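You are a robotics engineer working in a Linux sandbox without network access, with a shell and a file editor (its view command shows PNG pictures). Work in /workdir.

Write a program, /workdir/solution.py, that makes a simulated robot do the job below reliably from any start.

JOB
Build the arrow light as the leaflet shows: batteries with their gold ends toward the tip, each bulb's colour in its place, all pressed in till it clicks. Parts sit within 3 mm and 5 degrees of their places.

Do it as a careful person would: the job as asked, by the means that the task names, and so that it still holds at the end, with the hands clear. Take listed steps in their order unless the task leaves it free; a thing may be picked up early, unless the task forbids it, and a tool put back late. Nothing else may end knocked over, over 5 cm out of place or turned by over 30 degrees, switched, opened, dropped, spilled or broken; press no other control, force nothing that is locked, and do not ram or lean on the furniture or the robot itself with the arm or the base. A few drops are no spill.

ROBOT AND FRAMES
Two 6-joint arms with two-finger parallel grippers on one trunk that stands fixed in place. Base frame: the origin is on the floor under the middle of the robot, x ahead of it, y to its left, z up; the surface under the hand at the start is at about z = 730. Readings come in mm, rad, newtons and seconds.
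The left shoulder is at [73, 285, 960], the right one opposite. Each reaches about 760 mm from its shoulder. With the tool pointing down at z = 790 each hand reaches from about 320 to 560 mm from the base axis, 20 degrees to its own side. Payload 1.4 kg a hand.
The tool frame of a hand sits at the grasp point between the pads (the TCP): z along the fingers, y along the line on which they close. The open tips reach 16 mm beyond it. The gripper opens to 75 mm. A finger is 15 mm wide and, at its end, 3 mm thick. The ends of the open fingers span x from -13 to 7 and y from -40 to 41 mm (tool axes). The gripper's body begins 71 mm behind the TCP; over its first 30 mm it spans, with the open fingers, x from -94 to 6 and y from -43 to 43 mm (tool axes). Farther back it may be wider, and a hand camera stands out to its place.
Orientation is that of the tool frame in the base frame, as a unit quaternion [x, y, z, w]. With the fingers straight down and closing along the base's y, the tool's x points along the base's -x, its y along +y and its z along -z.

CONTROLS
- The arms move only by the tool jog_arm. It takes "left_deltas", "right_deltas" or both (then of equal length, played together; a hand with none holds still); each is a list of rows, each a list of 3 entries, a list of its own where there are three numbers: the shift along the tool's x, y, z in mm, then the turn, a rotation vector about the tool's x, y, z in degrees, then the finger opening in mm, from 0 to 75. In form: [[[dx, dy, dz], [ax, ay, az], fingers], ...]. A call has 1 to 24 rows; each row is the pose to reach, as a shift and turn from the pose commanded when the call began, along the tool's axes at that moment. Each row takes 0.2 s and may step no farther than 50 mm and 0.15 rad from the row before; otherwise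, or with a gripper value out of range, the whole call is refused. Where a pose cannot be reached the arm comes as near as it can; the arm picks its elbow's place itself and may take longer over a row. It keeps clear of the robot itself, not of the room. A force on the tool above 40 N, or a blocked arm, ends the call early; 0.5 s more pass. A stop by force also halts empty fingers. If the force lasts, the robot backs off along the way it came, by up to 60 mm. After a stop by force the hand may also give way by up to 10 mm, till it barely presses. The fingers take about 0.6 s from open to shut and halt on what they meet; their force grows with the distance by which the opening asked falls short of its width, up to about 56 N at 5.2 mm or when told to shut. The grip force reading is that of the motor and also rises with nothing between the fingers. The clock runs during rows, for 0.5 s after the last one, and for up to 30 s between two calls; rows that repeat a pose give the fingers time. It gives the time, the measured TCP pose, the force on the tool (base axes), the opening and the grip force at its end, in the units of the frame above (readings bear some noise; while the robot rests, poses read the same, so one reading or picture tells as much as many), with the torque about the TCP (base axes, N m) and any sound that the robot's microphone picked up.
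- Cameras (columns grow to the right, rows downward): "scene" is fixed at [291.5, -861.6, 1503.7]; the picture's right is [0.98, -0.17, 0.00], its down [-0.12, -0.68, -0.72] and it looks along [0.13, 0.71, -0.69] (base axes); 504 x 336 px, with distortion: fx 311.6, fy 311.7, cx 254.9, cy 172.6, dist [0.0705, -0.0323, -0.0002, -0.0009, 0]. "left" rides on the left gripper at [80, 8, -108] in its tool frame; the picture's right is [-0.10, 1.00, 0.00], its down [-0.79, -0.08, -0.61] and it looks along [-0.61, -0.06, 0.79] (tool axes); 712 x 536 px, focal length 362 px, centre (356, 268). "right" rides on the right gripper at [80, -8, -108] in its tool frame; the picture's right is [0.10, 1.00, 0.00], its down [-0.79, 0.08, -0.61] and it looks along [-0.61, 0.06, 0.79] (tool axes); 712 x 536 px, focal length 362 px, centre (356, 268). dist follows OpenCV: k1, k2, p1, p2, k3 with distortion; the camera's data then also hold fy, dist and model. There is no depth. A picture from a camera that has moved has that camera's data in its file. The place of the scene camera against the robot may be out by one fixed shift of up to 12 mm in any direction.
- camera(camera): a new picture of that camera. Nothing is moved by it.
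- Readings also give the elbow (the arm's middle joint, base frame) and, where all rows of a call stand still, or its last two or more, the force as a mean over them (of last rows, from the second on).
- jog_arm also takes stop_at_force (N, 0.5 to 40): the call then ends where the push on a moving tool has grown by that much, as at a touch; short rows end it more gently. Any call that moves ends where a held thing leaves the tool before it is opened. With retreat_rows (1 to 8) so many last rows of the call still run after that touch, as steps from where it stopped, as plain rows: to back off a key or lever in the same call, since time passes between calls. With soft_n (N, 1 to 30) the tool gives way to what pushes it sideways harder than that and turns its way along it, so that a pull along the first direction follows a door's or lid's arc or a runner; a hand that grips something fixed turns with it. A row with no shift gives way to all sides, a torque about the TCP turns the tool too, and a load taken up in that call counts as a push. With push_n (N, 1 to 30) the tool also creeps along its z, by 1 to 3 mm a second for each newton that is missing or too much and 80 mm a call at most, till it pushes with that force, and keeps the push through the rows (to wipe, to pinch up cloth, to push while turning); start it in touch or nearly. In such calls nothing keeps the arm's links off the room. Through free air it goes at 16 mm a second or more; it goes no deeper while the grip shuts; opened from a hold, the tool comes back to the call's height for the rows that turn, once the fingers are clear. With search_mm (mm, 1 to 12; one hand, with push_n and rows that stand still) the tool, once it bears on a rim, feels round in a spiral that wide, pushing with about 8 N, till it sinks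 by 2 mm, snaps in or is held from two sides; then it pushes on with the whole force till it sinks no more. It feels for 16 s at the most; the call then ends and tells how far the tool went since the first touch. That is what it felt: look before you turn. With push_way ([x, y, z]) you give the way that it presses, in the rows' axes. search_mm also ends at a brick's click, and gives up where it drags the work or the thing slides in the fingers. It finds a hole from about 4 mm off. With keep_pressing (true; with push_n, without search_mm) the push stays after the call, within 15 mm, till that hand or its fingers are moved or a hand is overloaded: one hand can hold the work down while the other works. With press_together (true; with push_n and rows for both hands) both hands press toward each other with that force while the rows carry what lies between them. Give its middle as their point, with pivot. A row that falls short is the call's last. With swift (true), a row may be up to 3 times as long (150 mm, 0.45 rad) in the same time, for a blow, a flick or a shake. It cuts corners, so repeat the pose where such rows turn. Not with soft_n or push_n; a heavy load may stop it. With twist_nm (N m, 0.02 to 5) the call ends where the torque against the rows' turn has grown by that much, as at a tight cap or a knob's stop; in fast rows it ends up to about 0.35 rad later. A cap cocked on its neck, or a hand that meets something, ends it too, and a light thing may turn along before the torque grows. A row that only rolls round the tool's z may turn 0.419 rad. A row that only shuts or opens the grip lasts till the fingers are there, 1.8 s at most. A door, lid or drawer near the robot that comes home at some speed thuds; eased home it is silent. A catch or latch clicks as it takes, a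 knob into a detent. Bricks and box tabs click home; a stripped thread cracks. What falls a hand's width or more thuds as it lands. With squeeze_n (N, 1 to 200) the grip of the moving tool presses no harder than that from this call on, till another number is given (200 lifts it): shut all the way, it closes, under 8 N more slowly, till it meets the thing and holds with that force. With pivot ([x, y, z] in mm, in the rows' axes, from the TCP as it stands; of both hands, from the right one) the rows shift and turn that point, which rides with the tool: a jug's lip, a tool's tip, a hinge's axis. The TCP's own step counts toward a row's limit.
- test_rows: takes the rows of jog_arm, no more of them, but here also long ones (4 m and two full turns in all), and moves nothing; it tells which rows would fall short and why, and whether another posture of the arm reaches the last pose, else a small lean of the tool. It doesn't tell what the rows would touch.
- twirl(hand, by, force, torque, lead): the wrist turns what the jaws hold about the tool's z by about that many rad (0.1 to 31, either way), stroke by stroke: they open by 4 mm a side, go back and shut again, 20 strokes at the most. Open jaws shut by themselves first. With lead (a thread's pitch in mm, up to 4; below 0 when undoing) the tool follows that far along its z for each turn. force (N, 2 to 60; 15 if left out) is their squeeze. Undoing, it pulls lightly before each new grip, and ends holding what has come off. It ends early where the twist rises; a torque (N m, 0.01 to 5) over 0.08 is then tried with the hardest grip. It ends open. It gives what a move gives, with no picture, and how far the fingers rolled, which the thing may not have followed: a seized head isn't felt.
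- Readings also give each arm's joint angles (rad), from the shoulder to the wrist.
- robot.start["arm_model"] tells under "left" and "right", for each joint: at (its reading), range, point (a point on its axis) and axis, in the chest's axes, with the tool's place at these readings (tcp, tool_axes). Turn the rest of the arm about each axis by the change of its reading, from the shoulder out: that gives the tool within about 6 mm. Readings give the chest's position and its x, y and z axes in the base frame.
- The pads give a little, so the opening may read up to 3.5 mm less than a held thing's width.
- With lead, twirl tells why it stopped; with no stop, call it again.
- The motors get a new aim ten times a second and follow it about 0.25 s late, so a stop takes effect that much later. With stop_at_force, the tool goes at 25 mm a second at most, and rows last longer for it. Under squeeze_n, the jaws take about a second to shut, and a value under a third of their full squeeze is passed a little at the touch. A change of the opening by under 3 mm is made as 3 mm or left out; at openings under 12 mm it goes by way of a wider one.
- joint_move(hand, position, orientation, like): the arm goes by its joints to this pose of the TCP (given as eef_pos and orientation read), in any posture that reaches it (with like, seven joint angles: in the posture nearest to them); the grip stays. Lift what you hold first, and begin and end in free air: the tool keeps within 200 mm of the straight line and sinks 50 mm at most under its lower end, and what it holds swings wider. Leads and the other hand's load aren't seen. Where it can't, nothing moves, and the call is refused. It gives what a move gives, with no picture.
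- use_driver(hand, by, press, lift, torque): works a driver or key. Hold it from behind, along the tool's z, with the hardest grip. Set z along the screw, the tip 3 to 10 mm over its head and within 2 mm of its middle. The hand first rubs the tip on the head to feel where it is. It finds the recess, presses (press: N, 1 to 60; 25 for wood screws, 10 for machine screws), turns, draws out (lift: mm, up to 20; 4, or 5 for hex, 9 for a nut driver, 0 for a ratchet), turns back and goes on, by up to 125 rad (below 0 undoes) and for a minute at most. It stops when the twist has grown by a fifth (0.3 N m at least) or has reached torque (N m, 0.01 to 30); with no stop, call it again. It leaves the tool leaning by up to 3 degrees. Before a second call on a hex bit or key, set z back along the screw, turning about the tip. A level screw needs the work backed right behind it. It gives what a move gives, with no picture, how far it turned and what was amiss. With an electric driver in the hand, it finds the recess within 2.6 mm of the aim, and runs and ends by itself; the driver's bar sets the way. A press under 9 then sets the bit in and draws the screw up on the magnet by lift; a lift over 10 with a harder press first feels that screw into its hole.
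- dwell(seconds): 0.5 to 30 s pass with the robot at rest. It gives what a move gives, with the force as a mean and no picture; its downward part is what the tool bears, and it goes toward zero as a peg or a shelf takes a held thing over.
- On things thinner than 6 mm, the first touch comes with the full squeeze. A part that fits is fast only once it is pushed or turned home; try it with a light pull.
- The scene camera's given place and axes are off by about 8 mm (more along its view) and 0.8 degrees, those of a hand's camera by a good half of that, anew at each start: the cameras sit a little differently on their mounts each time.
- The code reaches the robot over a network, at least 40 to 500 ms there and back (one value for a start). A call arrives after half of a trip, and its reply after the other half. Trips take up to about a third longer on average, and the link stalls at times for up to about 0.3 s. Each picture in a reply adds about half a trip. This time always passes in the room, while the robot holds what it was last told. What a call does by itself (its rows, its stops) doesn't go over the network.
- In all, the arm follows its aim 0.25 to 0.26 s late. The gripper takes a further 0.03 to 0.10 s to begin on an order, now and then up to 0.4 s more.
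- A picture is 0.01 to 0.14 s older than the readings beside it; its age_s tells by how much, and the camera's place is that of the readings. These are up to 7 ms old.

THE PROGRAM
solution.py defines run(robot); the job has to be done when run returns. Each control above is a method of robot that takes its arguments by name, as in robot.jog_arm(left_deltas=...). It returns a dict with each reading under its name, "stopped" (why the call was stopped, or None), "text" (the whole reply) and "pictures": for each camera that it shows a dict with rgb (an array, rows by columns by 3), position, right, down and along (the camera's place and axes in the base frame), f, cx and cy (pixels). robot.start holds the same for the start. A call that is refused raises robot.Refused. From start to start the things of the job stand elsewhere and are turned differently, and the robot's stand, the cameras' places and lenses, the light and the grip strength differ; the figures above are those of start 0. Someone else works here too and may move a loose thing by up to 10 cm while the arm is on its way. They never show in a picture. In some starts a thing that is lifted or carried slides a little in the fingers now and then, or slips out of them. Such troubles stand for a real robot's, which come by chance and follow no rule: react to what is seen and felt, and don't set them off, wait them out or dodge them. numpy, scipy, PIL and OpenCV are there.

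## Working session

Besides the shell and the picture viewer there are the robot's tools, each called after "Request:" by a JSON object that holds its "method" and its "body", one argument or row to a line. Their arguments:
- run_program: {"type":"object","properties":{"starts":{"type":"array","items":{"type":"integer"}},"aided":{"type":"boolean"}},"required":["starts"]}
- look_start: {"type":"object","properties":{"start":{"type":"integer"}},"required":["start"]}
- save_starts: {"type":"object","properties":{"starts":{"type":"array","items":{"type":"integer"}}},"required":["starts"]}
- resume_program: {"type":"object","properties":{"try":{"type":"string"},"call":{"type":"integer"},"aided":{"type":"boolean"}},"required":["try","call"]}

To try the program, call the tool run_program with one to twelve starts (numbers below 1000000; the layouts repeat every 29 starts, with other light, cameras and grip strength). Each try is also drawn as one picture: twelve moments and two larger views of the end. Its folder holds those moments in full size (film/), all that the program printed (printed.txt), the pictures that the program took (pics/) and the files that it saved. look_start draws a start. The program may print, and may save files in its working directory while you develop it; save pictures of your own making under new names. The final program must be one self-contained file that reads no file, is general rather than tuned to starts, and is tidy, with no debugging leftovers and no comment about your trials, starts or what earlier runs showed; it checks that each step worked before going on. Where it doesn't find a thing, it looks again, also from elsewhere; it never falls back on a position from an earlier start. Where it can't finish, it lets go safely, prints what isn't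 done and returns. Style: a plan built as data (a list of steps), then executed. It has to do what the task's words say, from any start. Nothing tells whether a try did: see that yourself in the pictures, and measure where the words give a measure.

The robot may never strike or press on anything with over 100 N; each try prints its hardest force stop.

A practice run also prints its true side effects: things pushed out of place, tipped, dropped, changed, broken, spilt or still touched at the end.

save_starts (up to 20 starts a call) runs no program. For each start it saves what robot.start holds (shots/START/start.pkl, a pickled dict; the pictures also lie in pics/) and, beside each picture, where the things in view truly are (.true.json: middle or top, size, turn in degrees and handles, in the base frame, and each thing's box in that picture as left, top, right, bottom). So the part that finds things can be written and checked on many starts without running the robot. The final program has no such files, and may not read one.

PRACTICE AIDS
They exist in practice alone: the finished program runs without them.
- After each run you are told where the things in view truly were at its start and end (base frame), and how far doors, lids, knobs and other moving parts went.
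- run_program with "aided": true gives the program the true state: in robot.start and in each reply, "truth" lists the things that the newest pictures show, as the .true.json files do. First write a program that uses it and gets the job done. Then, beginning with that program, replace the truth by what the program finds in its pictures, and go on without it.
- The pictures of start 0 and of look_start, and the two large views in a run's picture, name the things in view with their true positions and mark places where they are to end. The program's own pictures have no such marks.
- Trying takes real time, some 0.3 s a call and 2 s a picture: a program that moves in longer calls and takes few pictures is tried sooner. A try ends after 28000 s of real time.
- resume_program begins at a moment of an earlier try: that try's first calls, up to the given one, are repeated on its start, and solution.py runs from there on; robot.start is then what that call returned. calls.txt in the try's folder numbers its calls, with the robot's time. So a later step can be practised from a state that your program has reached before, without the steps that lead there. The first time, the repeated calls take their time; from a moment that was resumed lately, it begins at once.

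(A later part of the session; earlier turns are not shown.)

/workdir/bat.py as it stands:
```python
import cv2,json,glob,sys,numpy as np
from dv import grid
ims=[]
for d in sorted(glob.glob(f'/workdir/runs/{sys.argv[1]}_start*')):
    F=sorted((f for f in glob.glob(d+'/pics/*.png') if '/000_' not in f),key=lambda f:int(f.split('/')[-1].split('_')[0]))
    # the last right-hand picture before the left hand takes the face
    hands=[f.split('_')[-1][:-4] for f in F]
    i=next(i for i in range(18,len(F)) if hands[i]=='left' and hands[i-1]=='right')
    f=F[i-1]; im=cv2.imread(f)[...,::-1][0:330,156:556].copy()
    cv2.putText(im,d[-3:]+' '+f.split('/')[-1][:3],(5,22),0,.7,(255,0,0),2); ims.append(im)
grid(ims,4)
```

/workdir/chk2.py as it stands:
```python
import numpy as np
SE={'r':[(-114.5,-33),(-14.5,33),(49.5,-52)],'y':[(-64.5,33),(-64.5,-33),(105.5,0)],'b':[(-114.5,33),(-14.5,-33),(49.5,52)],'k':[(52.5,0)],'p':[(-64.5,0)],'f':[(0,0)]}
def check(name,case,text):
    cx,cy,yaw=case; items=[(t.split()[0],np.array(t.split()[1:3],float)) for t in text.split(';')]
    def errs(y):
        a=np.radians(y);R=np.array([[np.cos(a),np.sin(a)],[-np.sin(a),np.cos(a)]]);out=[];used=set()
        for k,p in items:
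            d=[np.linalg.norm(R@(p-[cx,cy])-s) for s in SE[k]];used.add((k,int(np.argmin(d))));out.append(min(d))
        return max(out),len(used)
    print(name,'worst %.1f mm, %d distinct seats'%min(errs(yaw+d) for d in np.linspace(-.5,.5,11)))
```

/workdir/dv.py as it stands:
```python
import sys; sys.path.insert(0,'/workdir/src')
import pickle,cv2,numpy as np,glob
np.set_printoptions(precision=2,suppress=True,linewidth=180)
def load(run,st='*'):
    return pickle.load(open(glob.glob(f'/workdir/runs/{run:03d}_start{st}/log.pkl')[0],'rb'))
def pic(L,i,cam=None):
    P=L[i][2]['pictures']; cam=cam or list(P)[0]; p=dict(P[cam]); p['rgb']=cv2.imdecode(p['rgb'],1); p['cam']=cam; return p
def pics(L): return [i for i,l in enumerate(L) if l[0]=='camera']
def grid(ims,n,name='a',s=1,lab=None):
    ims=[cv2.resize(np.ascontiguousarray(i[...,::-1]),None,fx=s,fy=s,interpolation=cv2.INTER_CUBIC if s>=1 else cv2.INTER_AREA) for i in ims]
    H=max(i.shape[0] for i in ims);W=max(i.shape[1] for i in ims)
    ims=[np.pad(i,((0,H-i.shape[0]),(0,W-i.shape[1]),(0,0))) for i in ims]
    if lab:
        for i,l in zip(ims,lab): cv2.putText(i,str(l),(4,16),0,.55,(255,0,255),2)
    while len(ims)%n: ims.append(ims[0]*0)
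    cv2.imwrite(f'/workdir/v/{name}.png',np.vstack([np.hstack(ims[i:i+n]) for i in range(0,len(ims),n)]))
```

Request:
{"method": "run_program", "body": {
  "starts": [128,129,130,131,132,133,134,135,136,137,138,139],
  "aided": false
}}

```text
start 128: the program ran to its end; ended at 1493 s after 821 calls; force stops 0; side effects: none; picture: runs/053_start128/film.png
truly, at the start (base frame, mm): arrow light case middle [500.0, 80.0, 754.0], turned -90.0 degrees; teal arrow face middle [494.0, 406.0, 760.0], turned -94.0 degrees; white party plaque middle [629.0, -309.0, 744.0], turned -121.0 degrees; black switch knob middle [416.0, 540.0, 749.0], turned -94.0 degrees; blue and gold battery middle [534.0, -326.0, 746.0], turned -33.0 degrees; blue and gold battery middle [629.0, -222.0, 744.0], turned 175.0 degrees; red push-in bulb middle [592.0, -168.0, 750.0], turned 111.0 degrees; yellow push-in bulb middle [377.0, -150.0, 741.0], turned -150.0 degrees; blue push-in bulb middle [543.0, -57.0, 741.0], turned 33.0 degrees; red push-in bulb middle [533.0, -397.0, 744.0], turned -16.0 degrees; yellow push-in bulb middle [468.0, -369.0, 750.0], turned 32.0 degrees; blue push-in bulb middle [430.0, -190.0, 762.0], turned -90.0 degrees; red push-in bulb middle [487.0, -109.0, 750.0], turned 96.0 degrees; yellow push-in bulb middle [388.0, -89.0, 743.0], turned 136.0 degrees; blue push-in bulb middle [400.0, -274.0, 750.0], turned 155.0 degrees; arrow face board middle [494.0, 408.0, 740.0], turned -94.0 degrees
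truly, at the end (base frame, mm): arrow light case middle [323.0, -7.0, 754.0], turned 72.0 degrees; teal arrow face middle [323.0, -8.0, 773.0], turned 72.0 degrees; white party plaque middle [303.0, -69.0, 775.0], turned 72.0 degrees; black switch knob middle [339.0, 42.0, 778.0], turned -113.0 degrees; red push-in bulb middle [388.0, 23.0, 781.0], turned -146.0 degrees; yellow push-in bulb middle [356.0, 93.0, 781.0], turned -175.0 degrees; blue push-in bulb middle [289.0, 56.0, 781.0], turned 151.0 degrees; red push-in bulb middle [287.0, -11.0, 781.0], turned -134.0 degrees; yellow push-in bulb middle [334.0, -79.0, 781.0], turned 124.0 degrees; blue push-in bulb middle [350.0, -32.0, 781.0], turned 179.0 degrees; red push-in bulb middle [318.0, -127.0, 781.0], turned 114.0 degrees; yellow push-in bulb middle [271.0, -58.0, 781.0], turned -125.0 degrees; blue push-in bulb middle [256.0, -106.0, 781.0], turned -69.0 degrees; yellow birthday t-shirt middle [300.0, 669.0, 758.0], its own corners (two of the hem, then the upper outer ends) [[237.0, 687.0, 732.0], [266.0, 600.0, 732.0], [296.0, 573.0, 731.0], [256.0, 751.0, 731.0]], the middle of its top edge [400.0, 648.0, 732.0], 20% lying open; arrow face board middle [494.0, 408.0, 740.0], turned -94.0 degrees; bulb board middle [510.0, -245.0, 741.0], turned -90.0 degrees
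The arrow light is built.

start 129: the program ran to its end; ended at 1524 s after 806 calls; force stops 0; side effects: none; picture: runs/053_start129/film.png
truly, at the start (base frame, mm): arrow light case middle [433.0, -44.0, 754.0], turned 15.0 degrees; teal arrow face middle [518.0, 259.0, 760.0], turned -88.0 degrees; white party plaque middle [518.0, -551.0, 745.0], turned 87.0 degrees; black switch knob middle [425.0, 384.0, 749.0], turned -88.0 degrees; blue and gold battery middle [603.0, -290.0, 746.0], turned 119.0 degrees; blue and gold battery middle [385.0, -555.0, 737.0], turned -14.0 degrees; red push-in bulb middle [430.0, -505.0, 762.0], turned -90.0 degrees; yellow push-in bulb middle [430.0, -285.0, 762.0], turned -90.0 degrees; blue push-in bulb middle [593.0, -471.0, 750.0], turned -10.0 degrees; red push-in bulb middle [695.0, -357.0, 741.0], turned -164.0 degrees; yellow push-in bulb middle [582.0, -365.0, 750.0], turned -32.0 degrees; blue push-in bulb middle [367.0, -368.0, 741.0], turned 154.0 degrees; red push-in bulb middle [482.0, -313.0, 762.0], turned -90.0 degrees; yellow push-in bulb middle [442.0, -576.0, 741.0], turned -61.0 degrees; blue push-in bulb middle [430.0, -450.0, 762.0], turned -90.0 degrees; bulb board middle [510.0, -395.0, 741.0], turned -90.0 degrees
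truly, at the end (base frame, mm): arrow light case middle [369.0, -2.0, 754.0], turned -36.0 degrees; teal arrow face middle [369.0, -3.0, 773.0], turned -36.0 degrees; white party plaque middle [317.0, 35.0, 775.0], turned -36.0 degrees; black switch knob middle [412.0, -33.0, 778.0], turned -171.0 degrees; red push-in bulb middle [257.0, 38.0, 781.0], turned 103.0 degrees; yellow push-in bulb middle [336.0, 62.0, 781.0], turned -109.0 degrees; blue push-in bulb middle [296.0, 91.0, 781.0], turned -125.0 degrees; red push-in bulb middle [377.0, 33.0, 781.0], turned -117.0 degrees; yellow push-in bulb middle [298.0, 9.0, 781.0], turned -160.0 degrees; blue push-in bulb middle [440.0, 11.0, 781.0], turned -50.0 degrees; red push-in bulb middle [379.0, -73.0, 781.0], turned -41.0 degrees; yellow push-in bulb middle [455.0, -64.0, 781.0], turned -148.0 degrees; blue push-in bulb middle [338.0, -21.0, 781.0], turned 37.0 degrees; yellow birthday t-shirt middle [300.0, 519.0, 758.0], its own corners (two of the hem, then the upper outer ends) [[237.0, 537.0, 732.0], [266.0, 450.0, 732.0], [296.0, 423.0, 731.0], [256.0, 601.0, 731.0]], the middle of its top edge [400.0, 498.0, 732.0], 20% lying open; arrow face board middle [517.0, 262.0, 740.0], turned -88.0 degrees
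plaque: the plaque cannot go in as it is held
The arrow light is built.

start 130: the program ran to its end; ended at 1512 s after 910 calls; force stops 0; side effects: none; picture: runs/053_start130/film.png
truly, at the start (base frame, mm): arrow light case middle [547.0, 41.0, 754.0], turned -88.0 degrees; teal arrow face middle [560.0, 352.0, 760.0], turned -90.0 degrees; white party plaque middle [641.0, -329.0, 746.0], turned 178.0 degrees; black switch knob middle [472.0, 480.0, 749.0], turned -90.0 degrees; blue and gold battery middle [554.0, -469.0, 737.0], turned -39.0 degrees; blue and gold battery middle [634.0, -258.0, 746.0], turned 142.0 degrees; red push-in bulb middle [438.0, -447.0, 741.0], turned -113.0 degrees; yellow push-in bulb middle [521.0, -155.0, 750.0], turned -47.0 degrees; blue push-in bulb middle [554.0, -375.0, 752.0], turned 167.0 degrees; red push-in bulb middle [701.0, -353.0, 741.0], turned -24.0 degrees; yellow push-in bulb middle [722.0, -217.0, 743.0], turned 174.0 degrees; blue push-in bulb middle [448.0, -269.0, 750.0], turned 154.0 degrees; red push-in bulb middle [418.0, -99.0, 741.0], turned -30.0 degrees; yellow push-in bulb middle [643.0, -450.0, 743.0], turned -30.0 degrees; blue push-in bulb middle [480.0, -350.0, 762.0], turned -90.0 degrees; arrow face board middle [560.0, 355.0, 740.0], turned -90.0 degrees
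truly, at the end (base frame, mm): arrow light case middle [365.0, 37.0, 754.0], turned -36.0 degrees; teal arrow face middle [364.0, 37.0, 773.0], turned -36.0 degrees; white party plaque middle [312.0, 75.0, 775.0], turned -36.0 degrees; black switch knob middle [407.0, 6.0, 778.0], turned -90.0 degrees; red push-in bulb middle [374.0, -34.0, 781.0], turned -149.0 degrees; yellow push-in bulb middle [450.0, -25.0, 781.0], turned -167.0 degrees; blue push-in bulb middle [292.0, 132.0, 781.0], turned 138.0 degrees; red push-in bulb middle [373.0, 73.0, 781.0], turned 67.0 degrees; yellow push-in bulb middle [293.0, 49.0, 781.0], turned -37.0 degrees; blue push-in bulb middle [436.0, 50.0, 781.0], turned 144.0 degrees; red push-in bulb middle [253.0, 78.0, 781.0], turned 17.0 degrees; yellow push-in bulb middle [332.0, 102.0, 781.0], turned 163.0 degrees; blue push-in bulb middle [334.0, 19.0, 781.0], turned 51.0 degrees; yellow birthday t-shirt middle [350.0, 619.0, 758.0], its own corners (two of the hem, then the upper outer ends) [[287.0, 637.0, 732.0], [316.0, 550.0, 732.0], [346.0, 523.0, 731.0], [306.0, 701.0, 731.0]], the middle of its top edge [450.0, 598.0, 732.0], 20% lying open; arrow face board middle [560.0, 354.0, 740.0], turned -90.0 degrees; bulb board middle [560.0, -295.0, 741.0], turned -90.0 degrees
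The arrow light is built.

start 131: the program ran to its end; ended at 1767 s after 950 calls; force stops 1, the hardest at 40 N; side effects: none; picture: runs/053_start131/film.png
truly, at the start (base frame, mm): arrow light case middle [492.0, -15.0, 754.0], turned 1.0 degrees; teal arrow face middle [477.0, 288.0, 760.0], turned -104.0 degrees; white party plaque middle [436.0, -506.0, 744.0], turned 134.0 degrees; black switch knob middle [423.0, 433.0, 749.0], turned -104.0 degrees; blue and gold battery middle [403.0, -304.0, 746.0], turned 143.0 degrees; blue and gold battery middle [616.0, -334.0, 746.0], turned -20.0 degrees; red push-in bulb middle [635.0, -371.0, 743.0], turned 30.0 degrees; yellow push-in bulb middle [402.0, -202.0, 750.0], turned 124.0 degrees; blue push-in bulb middle [519.0, -420.0, 750.0], turned 24.0 degrees; red push-in bulb middle [482.0, -318.0, 762.0], turned -90.0 degrees; yellow push-in bulb middle [590.0, -476.0, 750.0], turned -108.0 degrees; blue push-in bulb middle [611.0, -240.0, 750.0], turned -71.0 degrees; red push-in bulb middle [541.0, -173.0, 741.0], turned 104.0 degrees; yellow push-in bulb middle [367.0, -339.0, 741.0], turned -147.0 degrees; blue push-in bulb middle [472.0, -136.0, 741.0], turned -131.0 degrees; bulb board middle [510.0, -345.0, 741.0], turned -90.0 degrees
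truly, at the end (base frame, mm): arrow light case middle [381.0, -22.0, 754.0], turned -23.0 degrees; teal arrow face middle [381.0, -23.0, 773.0], turned -23.0 degrees; white party plaque middle [322.0, 3.0, 775.0], turned -23.0 degrees; black switch knob middle [429.0, -43.0, 778.0], turned 125.0 degrees; red push-in bulb middle [405.0, -89.0, 781.0], turned 89.0 degrees; yellow push-in bulb middle [308.0, -26.0, 781.0], turned -109.0 degrees; blue push-in bulb middle [354.0, -46.0, 781.0], turned -149.0 degrees; red push-in bulb middle [381.0, 14.0, 781.0], turned -96.0 degrees; yellow push-in bulb middle [477.0, -64.0, 781.0], turned 138.0 degrees; blue push-in bulb middle [447.0, 6.0, 781.0], turned 146.0 degrees; red push-in bulb middle [262.0, -6.0, 781.0], turned -67.0 degrees; yellow push-in bulb middle [335.0, 34.0, 781.0], turned 100.0 degrees; blue push-in bulb middle [289.0, 54.0, 781.0], turned 170.0 degrees; yellow birthday t-shirt middle [300.0, 569.0, 758.0], its own corners (two of the hem, then the upper outer ends) [[237.0, 587.0, 732.0], [266.0, 500.0, 732.0], [296.0, 473.0, 731.0], [256.0, 651.0, 731.0]], the middle of its top edge [400.0, 548.0, 732.0], 20% lying open; arrow face board middle [478.0, 290.0, 740.0], turned -104.0 degrees; bulb board middle [510.0, -345.0, 741.0], turned -90.0 degrees
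battery at the tail: out of reach
battery at the tail: the battery at the tail does not click
battery at the tail: the battery cannot go in as it is held
battery in the middle: stopped in row 9 (right hand): the held thing left the tool; the commanded pose is now the measured one
The arrow light is built.

start 132: the program ran to its end; ended at 1580 s after 830 calls; force stops 0; side effects: none; picture: runs/053_start132/film.png
truly, at the start (base frame, mm): arrow light case middle [450.0, -10.0, 754.0], turned -4.0 degrees; teal arrow face middle [469.0, 283.0, 760.0], turned -101.0 degrees; white party plaque middle [540.0, -430.0, 746.0], turned -90.0 degrees; black switch knob middle [408.0, 425.0, 749.0], turned -101.0 degrees; blue and gold battery middle [631.0, -335.0, 743.0], turned -175.0 degrees; blue and gold battery middle [402.0, -343.0, 746.0], turned 38.0 degrees; red push-in bulb middle [501.0, -229.0, 750.0], turned -27.0 degrees; yellow push-in bulb middle [550.0, -214.0, 750.0], turned -83.0 degrees; blue push-in bulb middle [364.0, -509.0, 741.0], turned -116.0 degrees; red push-in bulb middle [485.0, -501.0, 743.0], turned 3.0 degrees; yellow push-in bulb middle [596.0, -472.0, 750.0], turned 110.0 degrees; blue push-in bulb middle [597.0, -403.0, 750.0], turned -64.0 degrees; red push-in bulb middle [603.0, -260.0, 750.0], turned 93.0 degrees; yellow push-in bulb middle [355.0, -279.0, 741.0], turned 121.0 degrees; blue push-in bulb middle [383.0, -198.0, 743.0], turned 162.0 degrees; arrow face board middle [469.0, 285.0, 740.0], turned -101.0 degrees
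truly, at the end (base frame, mm): arrow light case middle [367.0, -23.0, 754.0], turned -36.0 degrees; teal arrow face middle [367.0, -23.0, 773.0], turned -36.0 degrees; white party plaque middle [315.0, 15.0, 775.0], turned -36.0 degrees; black switch knob middle [409.0, -54.0, 778.0], turned -171.0 degrees; red push-in bulb middle [254.0, 17.0, 781.0], turned -116.0 degrees; yellow push-in bulb middle [452.0, -85.0, 781.0], turned -171.0 degrees; blue push-in bulb middle [336.0, -42.0, 781.0], turned -63.0 degrees; red push-in bulb middle [376.0, -95.0, 781.0], turned -128.0 degrees; yellow push-in bulb middle [334.0, 41.0, 781.0], turned -149.0 degrees; blue push-in bulb middle [293.0, 70.0, 781.0], turned -88.0 degrees; red push-in bulb middle [374.0, 12.0, 781.0], turned -104.0 degrees; yellow push-in bulb middle [295.0, -12.0, 781.0], turned -154.0 degrees; blue push-in bulb middle [437.0, -10.0, 781.0], turned 128.0 degrees; yellow birthday t-shirt middle [300.0, 569.0, 758.0], its own corners (two of the hem, then the upper outer ends) [[237.0, 587.0, 732.0], [266.0, 500.0, 732.0], [296.0, 473.0, 731.0], [256.0, 651.0, 731.0]], the middle of its top edge [400.0, 548.0, 732.0], 20% lying open; arrow face board middle [470.0, 285.0, 740.0], turned -102.0 degrees; bulb board middle [510.0, -345.0, 741.0], turned -90.0 degrees
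The arrow light is built.

start 133: the program ran to its end; ended at 1690 s after 801 calls; force stops 0; side effects: none; picture: runs/053_start133/film.png
truly, at the start (base frame, mm): arrow light case middle [415.0, 78.0, 754.0], turned -5.0 degrees; teal arrow face middle [482.0, 382.0, 760.0], turned -99.0 degrees; white party plaque middle [396.0, -403.0, 744.0], turned -92.0 degrees; black switch knob middle [415.0, 521.0, 749.0], turned -99.0 degrees; blue and gold battery middle [515.0, -150.0, 746.0], turned -92.0 degrees; blue and gold battery middle [389.0, -140.0, 743.0], turned -163.0 degrees; red push-in bulb middle [447.0, -403.0, 743.0], turned -133.0 degrees; yellow push-in bulb middle [565.0, -462.0, 741.0], turned 53.0 degrees; blue push-in bulb middle [598.0, -151.0, 750.0], turned -143.0 degrees; red push-in bulb middle [481.0, -220.0, 762.0], turned -91.0 degrees; yellow push-in bulb middle [597.0, -237.0, 752.0], turned -157.0 degrees; blue push-in bulb middle [617.0, -361.0, 750.0], turned 24.0 degrees; red push-in bulb middle [558.0, -284.0, 751.0], turned 149.0 degrees; yellow push-in bulb middle [324.0, -195.0, 741.0], turned -22.0 degrees; blue push-in bulb middle [371.0, -288.0, 741.0], turned -153.0 degrees; arrow face board middle [483.0, 384.0, 740.0], turned -99.0 degrees
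truly, at the end (base frame, mm): arrow light case middle [374.0, 19.0, 754.0], turned -36.0 degrees; teal arrow face middle [373.0, 19.0, 773.0], turned -36.0 degrees; white party plaque middle [321.0, 57.0, 775.0], turned -36.0 degrees; black switch knob middle [417.0, -12.0, 778.0], turned -111.0 degrees; red push-in bulb middle [384.0, -52.0, 781.0], turned -45.0 degrees; yellow push-in bulb middle [460.0, -43.0, 781.0], turned 31.0 degrees; blue push-in bulb middle [301.0, 113.0, 781.0], turned -120.0 degrees; red push-in bulb middle [262.0, 59.0, 781.0], turned 0.0 degrees; yellow push-in bulb middle [341.0, 83.0, 781.0], turned -117.0 degrees; blue push-in bulb middle [445.0, 32.0, 781.0], turned 77.0 degrees; red push-in bulb middle [382.0, 54.0, 781.0], turned -143.0 degrees; yellow push-in bulb middle [302.0, 30.0, 781.0], turned -159.0 degrees; blue push-in bulb middle [343.0, 1.0, 781.0], turned -117.0 degrees; yellow birthday t-shirt middle [300.0, 669.0, 758.0], its own corners (two of the hem, then the upper outer ends) [[237.0, 687.0, 732.0], [266.0, 600.0, 732.0], [296.0, 573.0, 731.0], [256.0, 751.0, 731.0]], the middle of its top edge [400.0, 648.0, 732.0], 20% lying open; arrow face board middle [483.0, 384.0, 740.0], turned -99.0 degrees; bulb board middle [509.0, -248.0, 741.0], turned -91.0 degrees
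The arrow light is built.

start 134: the program ran to its end; ended at 1691 s after 905 calls; force stops 0; side effects: none; picture: runs/053_start134/film.png
truly, at the start (base frame, mm): arrow light case middle [458.0, 29.0, 754.0], turned 173.0 degrees; teal arrow face middle [490.0, 351.0, 760.0], turned -93.0 degrees; white party plaque middle [540.0, -380.0, 746.0], turned -90.0 degrees; black switch knob middle [409.0, 484.0, 749.0], turned -93.0 degrees; blue and gold battery middle [595.0, -195.0, 746.0], turned -21.0 degrees; blue and gold battery middle [583.0, -345.0, 746.0], turned 111.0 degrees; red push-in bulb middle [460.0, -491.0, 741.0], turned 34.0 degrees; yellow push-in bulb middle [431.0, -148.0, 750.0], turned 78.0 degrees; blue push-in bulb middle [372.0, -330.0, 743.0], turned -151.0 degrees; red push-in bulb middle [359.0, -255.0, 741.0], turned 121.0 degrees; yellow push-in bulb middle [637.0, -375.0, 741.0], turned -113.0 degrees; blue push-in bulb middle [356.0, -229.0, 741.0], turned 155.0 degrees; red push-in bulb middle [518.0, -100.0, 741.0], turned -53.0 degrees; yellow push-in bulb middle [339.0, -356.0, 741.0], turned -28.0 degrees; blue push-in bulb middle [606.0, -260.0, 750.0], turned -126.0 degrees; bulb board middle [510.0, -295.0, 741.0], turned -90.0 degrees
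truly, at the end (base frame, mm): arrow light case middle [353.0, -60.0, 754.0], turned 48.0 degrees; teal arrow face middle [352.0, -60.0, 773.0], turned 48.0 degrees; white party plaque middle [309.0, -108.0, 775.0], turned 48.0 degrees; black switch knob middle [388.0, -21.0, 778.0], turned -100.0 degrees; red push-in bulb middle [425.0, -58.0, 781.0], turned 88.0 degrees; yellow push-in bulb middle [424.0, 18.0, 781.0], turned -23.0 degrees; blue push-in bulb middle [368.0, -93.0, 781.0], turned 15.0 degrees; red push-in bulb middle [301.0, -167.0, 781.0], turned 126.0 degrees; yellow push-in bulb middle [334.0, -130.0, 781.0], turned -74.0 degrees; blue push-in bulb middle [252.0, -123.0, 781.0], turned -110.0 degrees; red push-in bulb middle [319.0, -49.0, 781.0], turned 78.0 degrees; yellow push-in bulb middle [285.0, -86.0, 781.0], turned 156.0 degrees; blue push-in bulb middle [347.0, 12.0, 781.0], turned -136.0 degrees; yellow birthday t-shirt middle [300.0, 619.0, 758.0], its own corners (two of the hem, then the upper outer ends) [[237.0, 637.0, 732.0], [266.0, 550.0, 732.0], [296.0, 523.0, 731.0], [256.0, 701.0, 731.0]], the middle of its top edge [400.0, 598.0, 732.0], 20% lying open; arrow face board middle [490.0, 354.0, 740.0], turned -93.0 degrees; bulb board middle [510.0, -295.0, 741.0], turned -90.0 degrees
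case: stopped in row 12 (left hand): the held thing left the tool; the commanded pose is now the measured one
battery at the tail: the battery cannot go in as it is held
The arrow light is built.

start 135: the program ran to its end; ended at 1571 s after 861 calls; force stops 0; side effects: none; picture: runs/053_start135/film.png
truly, at the start (base frame, mm): arrow light case middle [458.0, -17.0, 754.0], turned -176.0 degrees; teal arrow face middle [478.0, 302.0, 760.0], turned -89.0 degrees; white party plaque middle [594.0, -500.0, 744.0], turned -147.0 degrees; black switch knob middle [389.0, 429.0, 749.0], turned -89.0 degrees; blue and gold battery middle [540.0, -245.0, 750.0], turned -90.0 degrees; blue and gold battery middle [367.0, -260.0, 737.0], turned -94.0 degrees; red push-in bulb middle [605.0, -263.0, 750.0], turned -151.0 degrees; yellow push-in bulb middle [380.0, -405.0, 741.0], turned -177.0 degrees; blue push-in bulb middle [619.0, -364.0, 750.0], turned -6.0 degrees; red push-in bulb middle [605.0, -189.0, 741.0], turned 36.0 degrees; yellow push-in bulb middle [513.0, -416.0, 750.0], turned 99.0 degrees; blue push-in bulb middle [368.0, -165.0, 741.0], turned -28.0 degrees; red push-in bulb middle [482.0, -263.0, 762.0], turned -90.0 degrees; yellow push-in bulb middle [510.0, -476.0, 750.0], turned -101.0 degrees; blue push-in bulb middle [508.0, -554.0, 741.0], turned -135.0 degrees; bulb board middle [510.0, -345.0, 741.0], turned -90.0 degrees
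truly, at the end (base frame, mm): arrow light case middle [414.0, -44.0, 754.0], turned 132.0 degrees; teal arrow face middle [415.0, -44.0, 773.0], turned 132.0 degrees; white party plaque middle [458.0, -92.0, 775.0], turned 132.0 degrees; black switch knob middle [379.0, -5.0, 778.0], turned 148.0 degrees; red push-in bulb middle [419.0, 28.0, 781.0], turned -112.0 degrees; yellow push-in bulb middle [433.0, -114.0, 781.0], turned -174.0 degrees; blue push-in bulb middle [466.0, -151.0, 781.0], turned -178.0 degrees; red push-in bulb middle [515.0, -106.0, 781.0], turned -166.0 degrees; yellow push-in bulb middle [343.0, 34.0, 781.0], turned -178.0 degrees; blue push-in bulb middle [448.0, -32.0, 781.0], turned -83.0 degrees; red push-in bulb middle [399.0, -77.0, 781.0], turned -129.0 degrees; yellow push-in bulb middle [482.0, -69.0, 781.0], turned -136.0 degrees; blue push-in bulb middle [342.0, -42.0, 781.0], turned 22.0 degrees; yellow birthday t-shirt middle [300.0, 569.0, 758.0], its own corners (two of the hem, then the upper outer ends) [[237.0, 587.0, 732.0], [266.0, 500.0, 732.0], [296.0, 473.0, 731.0], [256.0, 651.0, 731.0]], the middle of its top edge [400.0, 548.0, 732.0], 20% lying open; arrow face board middle [478.0, 305.0, 740.0], turned -89.0 degrees; bulb board middle [510.0, -345.0, 741.0], turned -90.0 degrees
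The arrow light is built.

start 136: the program ran to its end; ended at 1408 s after 848 calls; force stops 0; side effects: none; picture: runs/053_start136/film.png
truly, at the start (base frame, mm): arrow light case middle [451.0, 9.0, 754.0], turned -178.0 degrees; teal arrow face middle [507.0, 360.0, 760.0], turned -88.0 degrees; white party plaque middle [600.0, -269.0, 746.0], turned -110.0 degrees; black switch knob middle [414.0, 484.0, 749.0], turned -88.0 degrees; blue and gold battery middle [609.0, -153.0, 746.0], turned -69.0 degrees; blue and gold battery middle [378.0, -335.0, 737.0], turned 86.0 degrees; red push-in bulb middle [430.0, -405.0, 762.0], turned -90.0 degrees; yellow push-in bulb middle [452.0, -101.0, 741.0], turned 47.0 degrees; blue push-in bulb middle [555.0, -375.0, 750.0], turned -10.0 degrees; red push-in bulb middle [499.0, -166.0, 750.0], turned -132.0 degrees; yellow push-in bulb middle [686.0, -441.0, 741.0], turned 148.0 degrees; blue push-in bulb middle [519.0, -437.0, 750.0], turned -117.0 degrees; red push-in bulb middle [574.0, -131.0, 743.0], turned 42.0 degrees; yellow push-in bulb middle [572.0, -449.0, 743.0], turned -132.0 degrees; blue push-in bulb middle [430.0, -350.0, 762.0], turned -90.0 degrees; bulb board middle [510.0, -295.0, 741.0], turned -90.0 degrees
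truly, at the end (base frame, mm): arrow light case middle [372.0, 18.0, 754.0], turned -36.0 degrees; teal arrow face middle [372.0, 19.0, 773.0], turned -37.0 degrees; white party plaque middle [320.0, 57.0, 775.0], turned -37.0 degrees; black switch knob middle [414.0, -13.0, 778.0], turned -136.0 degrees; red push-in bulb middle [381.0, -53.0, 781.0], turned 127.0 degrees; yellow push-in bulb middle [340.0, 83.0, 781.0], turned 108.0 degrees; blue push-in bulb middle [443.0, 31.0, 781.0], turned -130.0 degrees; red push-in bulb middle [380.0, 53.0, 781.0], turned -127.0 degrees; yellow push-in bulb middle [457.0, -45.0, 781.0], turned -161.0 degrees; blue push-in bulb middle [299.0, 113.0, 781.0], turned -150.0 degrees; red push-in bulb middle [260.0, 60.0, 781.0], turned -28.0 degrees; yellow push-in bulb middle [300.0, 30.0, 781.0], turned -86.0 degrees; blue push-in bulb middle [341.0, 0.0, 781.0], turned 54.0 degrees; yellow birthday t-shirt middle [300.0, 619.0, 758.0], its own corners (two of the hem, then the upper outer ends) [[237.0, 637.0, 732.0], [266.0, 550.0, 732.0], [296.0, 523.0, 731.0], [256.0, 701.0, 731.0]], the middle of its top edge [400.0, 598.0, 732.0], 20% lying open; arrow face board middle [507.0, 363.0, 740.0], turned -88.0 degrees; bulb board middle [510.0, -295.0, 741.0], turned -90.0 degrees
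The arrow light is built.

start 137: the program ran to its end; ended at 1604 s after 866 calls; force stops 2, the hardest at 40 N; side effects: none; picture: runs/053_start137/film.png
truly, at the start (base frame, mm): arrow light case middle [482.0, 10.0, 754.0], turned -173.0 degrees; teal arrow face middle [571.0, 313.0, 760.0], turned -86.0 degrees; white party plaque middle [590.0, -430.0, 746.0], turned -90.0 degrees; black switch knob middle [476.0, 434.0, 749.0], turned -86.0 degrees; blue and gold battery middle [642.0, -388.0, 746.0], turned 97.0 degrees; blue and gold battery middle [590.0, -340.0, 750.0], turned 97.0 degrees; red push-in bulb middle [556.0, -504.0, 743.0], turned -53.0 degrees; yellow push-in bulb middle [540.0, -204.0, 750.0], turned -29.0 degrees; blue push-in bulb middle [732.0, -430.0, 741.0], turned -139.0 degrees; red push-in bulb middle [429.0, -365.0, 741.0], turned -149.0 degrees; yellow push-in bulb middle [647.0, -296.0, 750.0], turned -14.0 degrees; blue push-in bulb middle [480.0, -290.0, 762.0], turned -90.0 degrees; red push-in bulb middle [440.0, -509.0, 741.0], turned -94.0 degrees; yellow push-in bulb middle [651.0, -129.0, 743.0], turned -164.0 degrees; blue push-in bulb middle [480.0, -400.0, 762.0], turned -90.0 degrees
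truly, at the end (base frame, mm): arrow light case middle [380.0, -98.0, 754.0], turned 179.0 degrees; teal arrow face middle [380.0, -99.0, 773.0], turned 180.0 degrees; white party plaque middle [445.0, -99.0, 775.0], turned 179.0 degrees; black switch knob middle [327.0, -98.0, 778.0], turned 164.0 degrees; red push-in bulb middle [394.0, -132.0, 781.0], turned -143.0 degrees; yellow push-in bulb middle [445.0, -66.0, 781.0], turned -129.0 degrees; blue push-in bulb middle [395.0, -66.0, 781.0], turned 64.0 degrees; red push-in bulb middle [495.0, -66.0, 781.0], turned -94.0 degrees; yellow push-in bulb middle [274.0, -97.0, 781.0], turned -77.0 degrees; blue push-in bulb middle [494.0, -132.0, 781.0], turned -35.0 degrees; red push-in bulb middle [331.0, -46.0, 781.0], turned 38.0 degrees; yellow push-in bulb middle [444.0, -132.0, 781.0], turned -138.0 degrees; blue push-in bulb middle [330.0, -150.0, 781.0], turned -132.0 degrees; yellow birthday t-shirt middle [350.0, 569.0, 758.0], its own corners (two of the hem, then the upper outer ends) [[287.0, 587.0, 732.0], [316.0, 500.0, 732.0], [346.0, 473.0, 731.0], [306.0, 651.0, 731.0]], the middle of its top edge [450.0, 548.0, 732.0], 20% lying open; bulb board middle [552.0, -345.0, 741.0], turned -87.0 degrees; arrow face board middle [571.0, 315.0, 740.0], turned -86.0 degrees
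yellow bulb left of the plaque: out of reach
The arrow light is built.

start 138: the program ran to its end; ended at 1543 s after 883 calls; force stops 2, the hardest at 40 N; side effects: none; picture: runs/053_start138/film.png
truly, at the start (base frame, mm): arrow light case middle [462.0, -9.0, 754.0], turned 168.0 degrees; teal arrow face middle [516.0, 314.0, 760.0], turned -91.0 degrees; white party plaque middle [540.0, -437.0, 746.0], turned -93.0 degrees; black switch knob middle [431.0, 443.0, 749.0], turned -91.0 degrees; blue and gold battery middle [603.0, -478.0, 746.0], turned 15.0 degrees; blue and gold battery middle [436.0, -315.0, 746.0], turned 27.0 degrees; red push-in bulb middle [483.0, -512.0, 741.0], turned -106.0 degrees; yellow push-in bulb middle [526.0, -188.0, 743.0], turned 87.0 degrees; blue push-in bulb middle [482.0, -432.0, 762.0], turned -93.0 degrees; red push-in bulb middle [592.0, -326.0, 750.0], turned 145.0 degrees; yellow push-in bulb middle [428.0, -142.0, 741.0], turned -61.0 degrees; blue push-in bulb middle [622.0, -156.0, 741.0], turned 47.0 degrees; red push-in bulb middle [628.0, -426.0, 743.0], turned 107.0 degrees; yellow push-in bulb middle [615.0, -371.0, 750.0], turned 11.0 degrees; blue push-in bulb middle [431.0, -402.0, 762.0], turned -93.0 degrees; bulb board middle [514.0, -351.0, 741.0], turned -93.0 degrees
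truly, at the end (base frame, mm): arrow light case middle [357.0, -35.0, 754.0], turned 49.0 degrees; teal arrow face middle [356.0, -36.0, 773.0], turned 49.0 degrees; white party plaque middle [313.0, -84.0, 775.0], turned 48.0 degrees; black switch knob middle [391.0, 4.0, 778.0], turned -160.0 degrees; red push-in bulb middle [428.0, -33.0, 781.0], turned 51.0 degrees; yellow push-in bulb middle [289.0, -62.0, 781.0], turned -166.0 degrees; blue push-in bulb middle [372.0, -68.0, 781.0], turned -49.0 degrees; red push-in bulb middle [322.0, -24.0, 781.0], turned -83.0 degrees; yellow push-in bulb middle [426.0, 44.0, 781.0], turned -85.0 degrees; blue push-in bulb middle [350.0, 36.0, 781.0], turned 112.0 degrees; red push-in bulb middle [306.0, -143.0, 781.0], turned -152.0 degrees; yellow push-in bulb middle [339.0, -106.0, 781.0], turned 97.0 degrees; blue push-in bulb middle [256.0, -99.0, 781.0], turned -29.0 degrees; yellow birthday t-shirt middle [300.0, 569.0, 758.0], its own corners (two of the hem, then the upper outer ends) [[237.0, 587.0, 732.0], [266.0, 500.0, 732.0], [296.0, 473.0, 731.0], [256.0, 651.0, 731.0]], the middle of its top edge [400.0, 548.0, 732.0], 20% lying open; arrow face board middle [516.0, 316.0, 740.0], turned -91.0 degrees; bulb board middle [514.0, -351.0, 741.0], turned -93.0 degrees
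battery in the middle: the battery in the middle does not click
The arrow light is built.

start 139: the program ran to its end; ended at 1293 s after 786 calls; force stops 0; side effects: none; picture: runs/053_start139/film.png
truly, at the start (base frame, mm): arrow light case middle [462.0, 93.0, 754.0], turned -159.0 degrees; teal arrow face middle [501.0, 430.0, 760.0], turned -79.0 degrees; white party plaque middle [540.0, -330.0, 746.0], turned -90.0 degrees; black switch knob middle [390.0, 538.0, 749.0], turned -79.0 degrees; blue and gold battery middle [506.0, -174.0, 746.0], turned -145.0 degrees; blue and gold battery middle [612.0, -379.0, 746.0], turned -179.0 degrees; red push-in bulb middle [430.0, -355.0, 762.0], turned -90.0 degrees; yellow push-in bulb middle [472.0, -117.0, 750.0], turned 43.0 degrees; blue push-in bulb middle [377.0, -200.0, 741.0], turned 131.0 degrees; red push-in bulb middle [333.0, -151.0, 741.0], turned 39.0 degrees; yellow push-in bulb middle [600.0, -249.0, 750.0], turned 95.0 degrees; blue push-in bulb middle [438.0, -438.0, 741.0], turned -44.0 degrees; red push-in bulb middle [580.0, -159.0, 750.0], turned 102.0 degrees; yellow push-in bulb middle [622.0, -58.0, 741.0], turned 21.0 degrees; blue push-in bulb middle [584.0, -321.0, 750.0], turned -180.0 degrees; arrow face board middle [501.0, 432.0, 740.0], turned -79.0 degrees
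truly, at the end (base frame, mm): arrow light case middle [371.0, 18.0, 754.0], turned -36.0 degrees; teal arrow face middle [372.0, 18.0, 773.0], turned -36.0 degrees; white party plaque middle [319.0, 56.0, 775.0], turned -35.0 degrees; black switch knob middle [413.0, -13.0, 778.0], turned -167.0 degrees; red push-in bulb middle [378.0, 53.0, 781.0], turned -106.0 degrees; yellow push-in bulb middle [338.0, 82.0, 781.0], turned -128.0 degrees; blue push-in bulb middle [297.0, 112.0, 781.0], turned -122.0 degrees; red push-in bulb middle [380.0, -53.0, 781.0], turned 12.0 degrees; yellow push-in bulb middle [299.0, 29.0, 781.0], turned -123.0 degrees; blue push-in bulb middle [441.0, 31.0, 781.0], turned -33.0 degrees; red push-in bulb middle [259.0, 58.0, 781.0], turned -118.0 degrees; yellow push-in bulb middle [456.0, -44.0, 781.0], turned 34.0 degrees; blue push-in bulb middle [340.0, 0.0, 781.0], turned -93.0 degrees; yellow birthday t-shirt middle [300.0, 669.0, 758.0], its own corners (two of the hem, then the upper outer ends) [[237.0, 687.0, 732.0], [266.0, 600.0, 732.0], [296.0, 573.0, 731.0], [256.0, 751.0, 731.0]], the middle of its top edge [400.0, 648.0, 732.0], 20% lying open; arrow face board middle [501.0, 433.0, 740.0], turned -79.0 degrees; bulb board middle [510.0, -245.0, 741.0], turned -90.0 degrees
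The arrow light is built.
```

```bash
cd /workdir && python3 - <<'PY'
exec(open('chk2.py').read())
check(128,(323,-7,72),'f 323 -8;p 303 -69;k 339 42;r 388 23;y 356 93;b 289 56;r 287 -11;y 334 -79;b 350 -32;r 318 -127;y 271 -58;b 256 -106')
check(129,(369,-2,-36),'f 369 -3;p 317 35;k 412 -33;r 257 38;y 336 62;b 296 91;r 377 33;y 298 9;b 440 11;r 379 -73;y 455 -64;b 338 -21')
check(130,(365,37,-36),'f 364 37;p 312 75;k 407 6;r 374 -34;y 450 -25;b 292 132;r 373 73;y 293 49;b 436 50;r 253 78;y 332 102;b 334 19')
check(131,(381,-22,-23),'f 381 -23;p 322 3;k 429 -43;r 405 -89;y 308 -26;b 354 -46;r 381 14;y 477 -64;b 447 6;r 262 -6;y 335 34;b 289 54')
check(132,(367,-23,-36),'f 367 -23;p 315 15;k 409 -54;r 254 17;y 452 -85;b 336 -42;r 376 -95;y 334 41;b 293 70;r 374 12;y 295 -12;b 437 -10')
check(133,(374,19,-36),'f 373 19;p 321 57;k 417 -12;r 384 -52;y 460 -43;b 301 113;r 262 59;y 341 83;b 445 32;r 382 54;y 302 30;b 343 1')
check(134,(353,-60,48),'f 352 -60;p 309 -108;k 388 -21;r 425 -58;y 424 18;b 368 -93;r 301 -167;y 334 -130;b 252 -123;r 319 -49;y 285 -86;b 347 12')
check(135,(414,-44,132),'f 415 -44;p 458 -92;k 379 -5;r 419 28;y 433 -114;b 466 -151;r 515 -106;y 343 34;b 448 -32;r 399 -77;y 482 -69;b 342 -42')
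check(136,(372,18,-36),'f 372 19;p 320 57;k 414 -13;r 381 -53;y 340 83;b 443 31;r 380 53;y 457 -45;b 299 113;r 260 60;y 300 30;b 341 0')
check(137,(380,-98,179),'f 380 -99;p 445 -99;k 327 -98;r 394 -132;y 445 -66;b 395 -66;r 495 -66;y 274 -97;b 494 -132;r 331 -46;y 444 -132;b 330 -150')
check(138,(357,-35,49),'f 356 -36;p 313 -84;k 391 4;r 428 -33;y 289 -62;b 372 -68;r 322 -24;y 426 44;b 350 36;r 306 -143;y 339 -106;b 256 -99')
check(139,(371,18,-36),'f 372 18;p 319 56;k 413 -13;r 378 53;y 338 82;b 297 112;r 380 -53;y 299 29;b 441 31;r 259 58;y 456 -44;b 340 0')
PY
python3 bat.py 053; ls -la v/a.png
```

```text
128 worst 1.0 mm, 12 distinct seats
129 worst 1.0 mm, 12 distinct seats
130 worst 1.0 mm, 12 distinct seats
131 worst 1.0 mm, 12 distinct seats
132 worst 1.1 mm, 12 distinct seats
133 worst 1.0 mm, 12 distinct seats
134 worst 1.0 mm, 12 distinct seats
135 worst 1.0 mm, 12 distinct seats
136 worst 1.0 mm, 12 distinct seats
137 worst 1.0 mm, 12 distinct seats
138 worst 1.4 mm, 12 distinct seats
139 worst 1.0 mm, 12 distinct seats
-rw-r--r-- 1 agent agent 2476147 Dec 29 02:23 v/a.png
```

View /workdir/v/a.png

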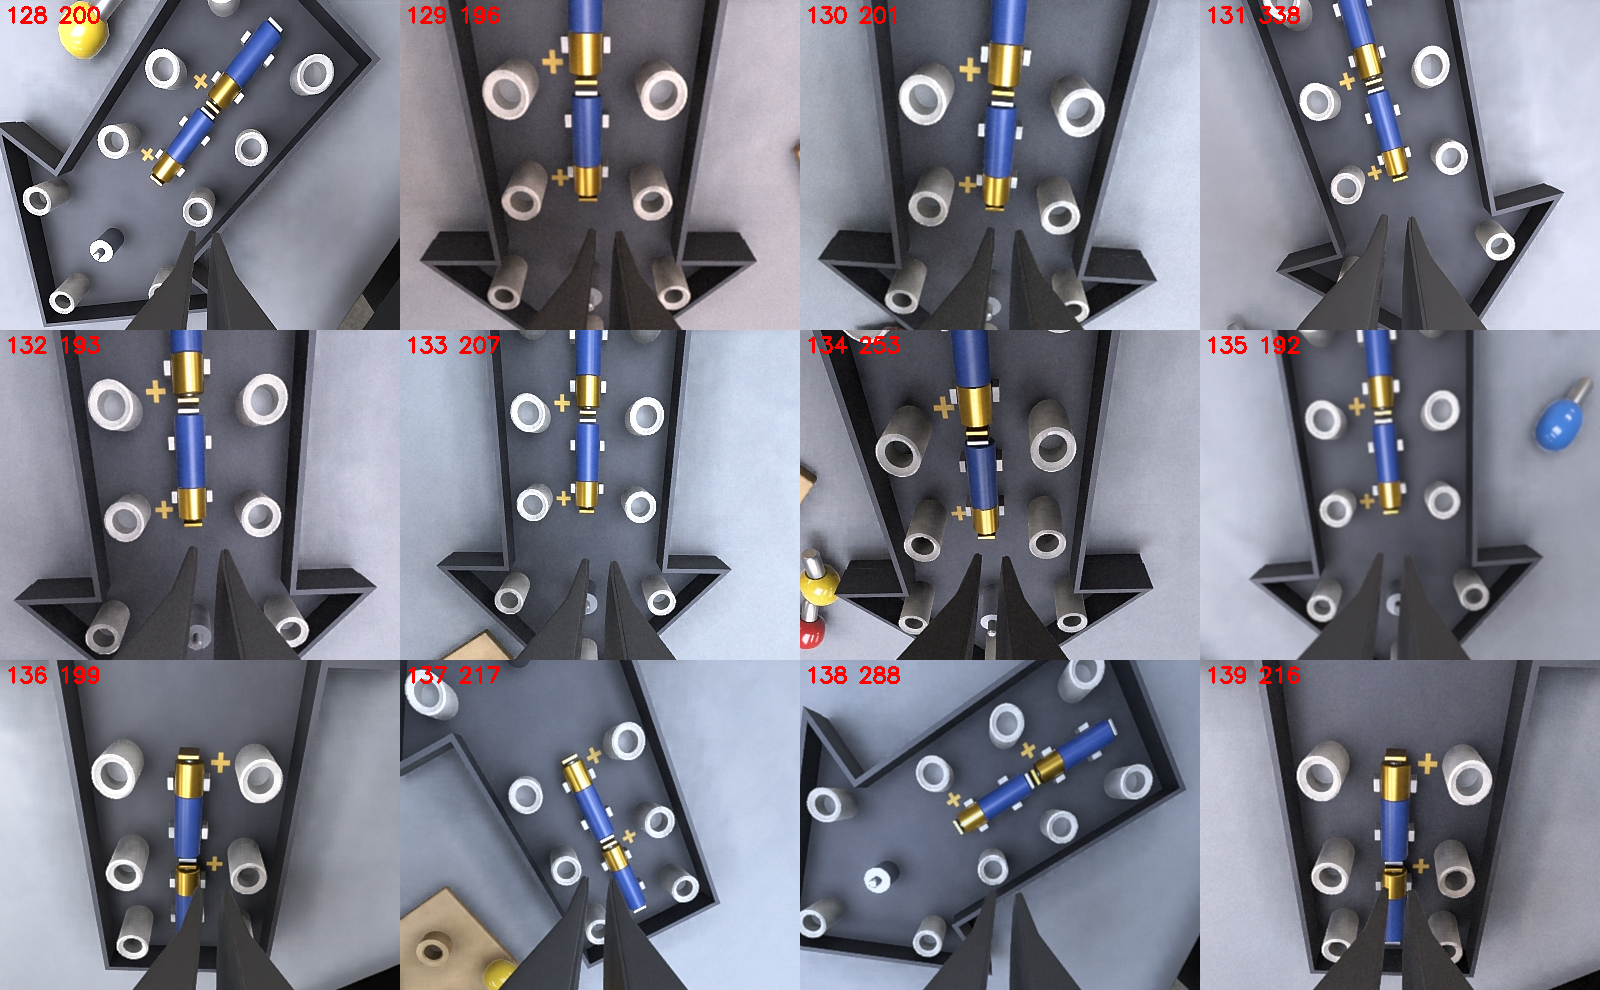

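```bash
cd /workdir && md5sum solution.py final_v2.py && ls runs/053_start134 && for s in 128 129 130 131 132 133 134 135 136 137 138 139; do echo "== $s"; grep -n -i -E "thud|left the tool|force|blocked|crack" runs/053_start$s/calls.txt | grep -v stop_at_force | cut -c1-220 | head -8; done; head -5 runs/053_start134/calls.txt | cut -c1-300
```

```text
76736281aca22354a1d836ef7b283518  solution.py
76736281aca22354a1d836ef7b283518  final_v2.py
calls.txt
film
film.png
pics
printed.txt
solution.py
== 128
== 129
== 130
== 131
== 132
== 133
== 134
== 135
== 136
== 137
== 138
== 139
1 1.3 s joint_move
2 4.3 s jog_arm
3 5.4 s joint_move
4 6.3 s joint_move
5 9.1 s jog_arm
```

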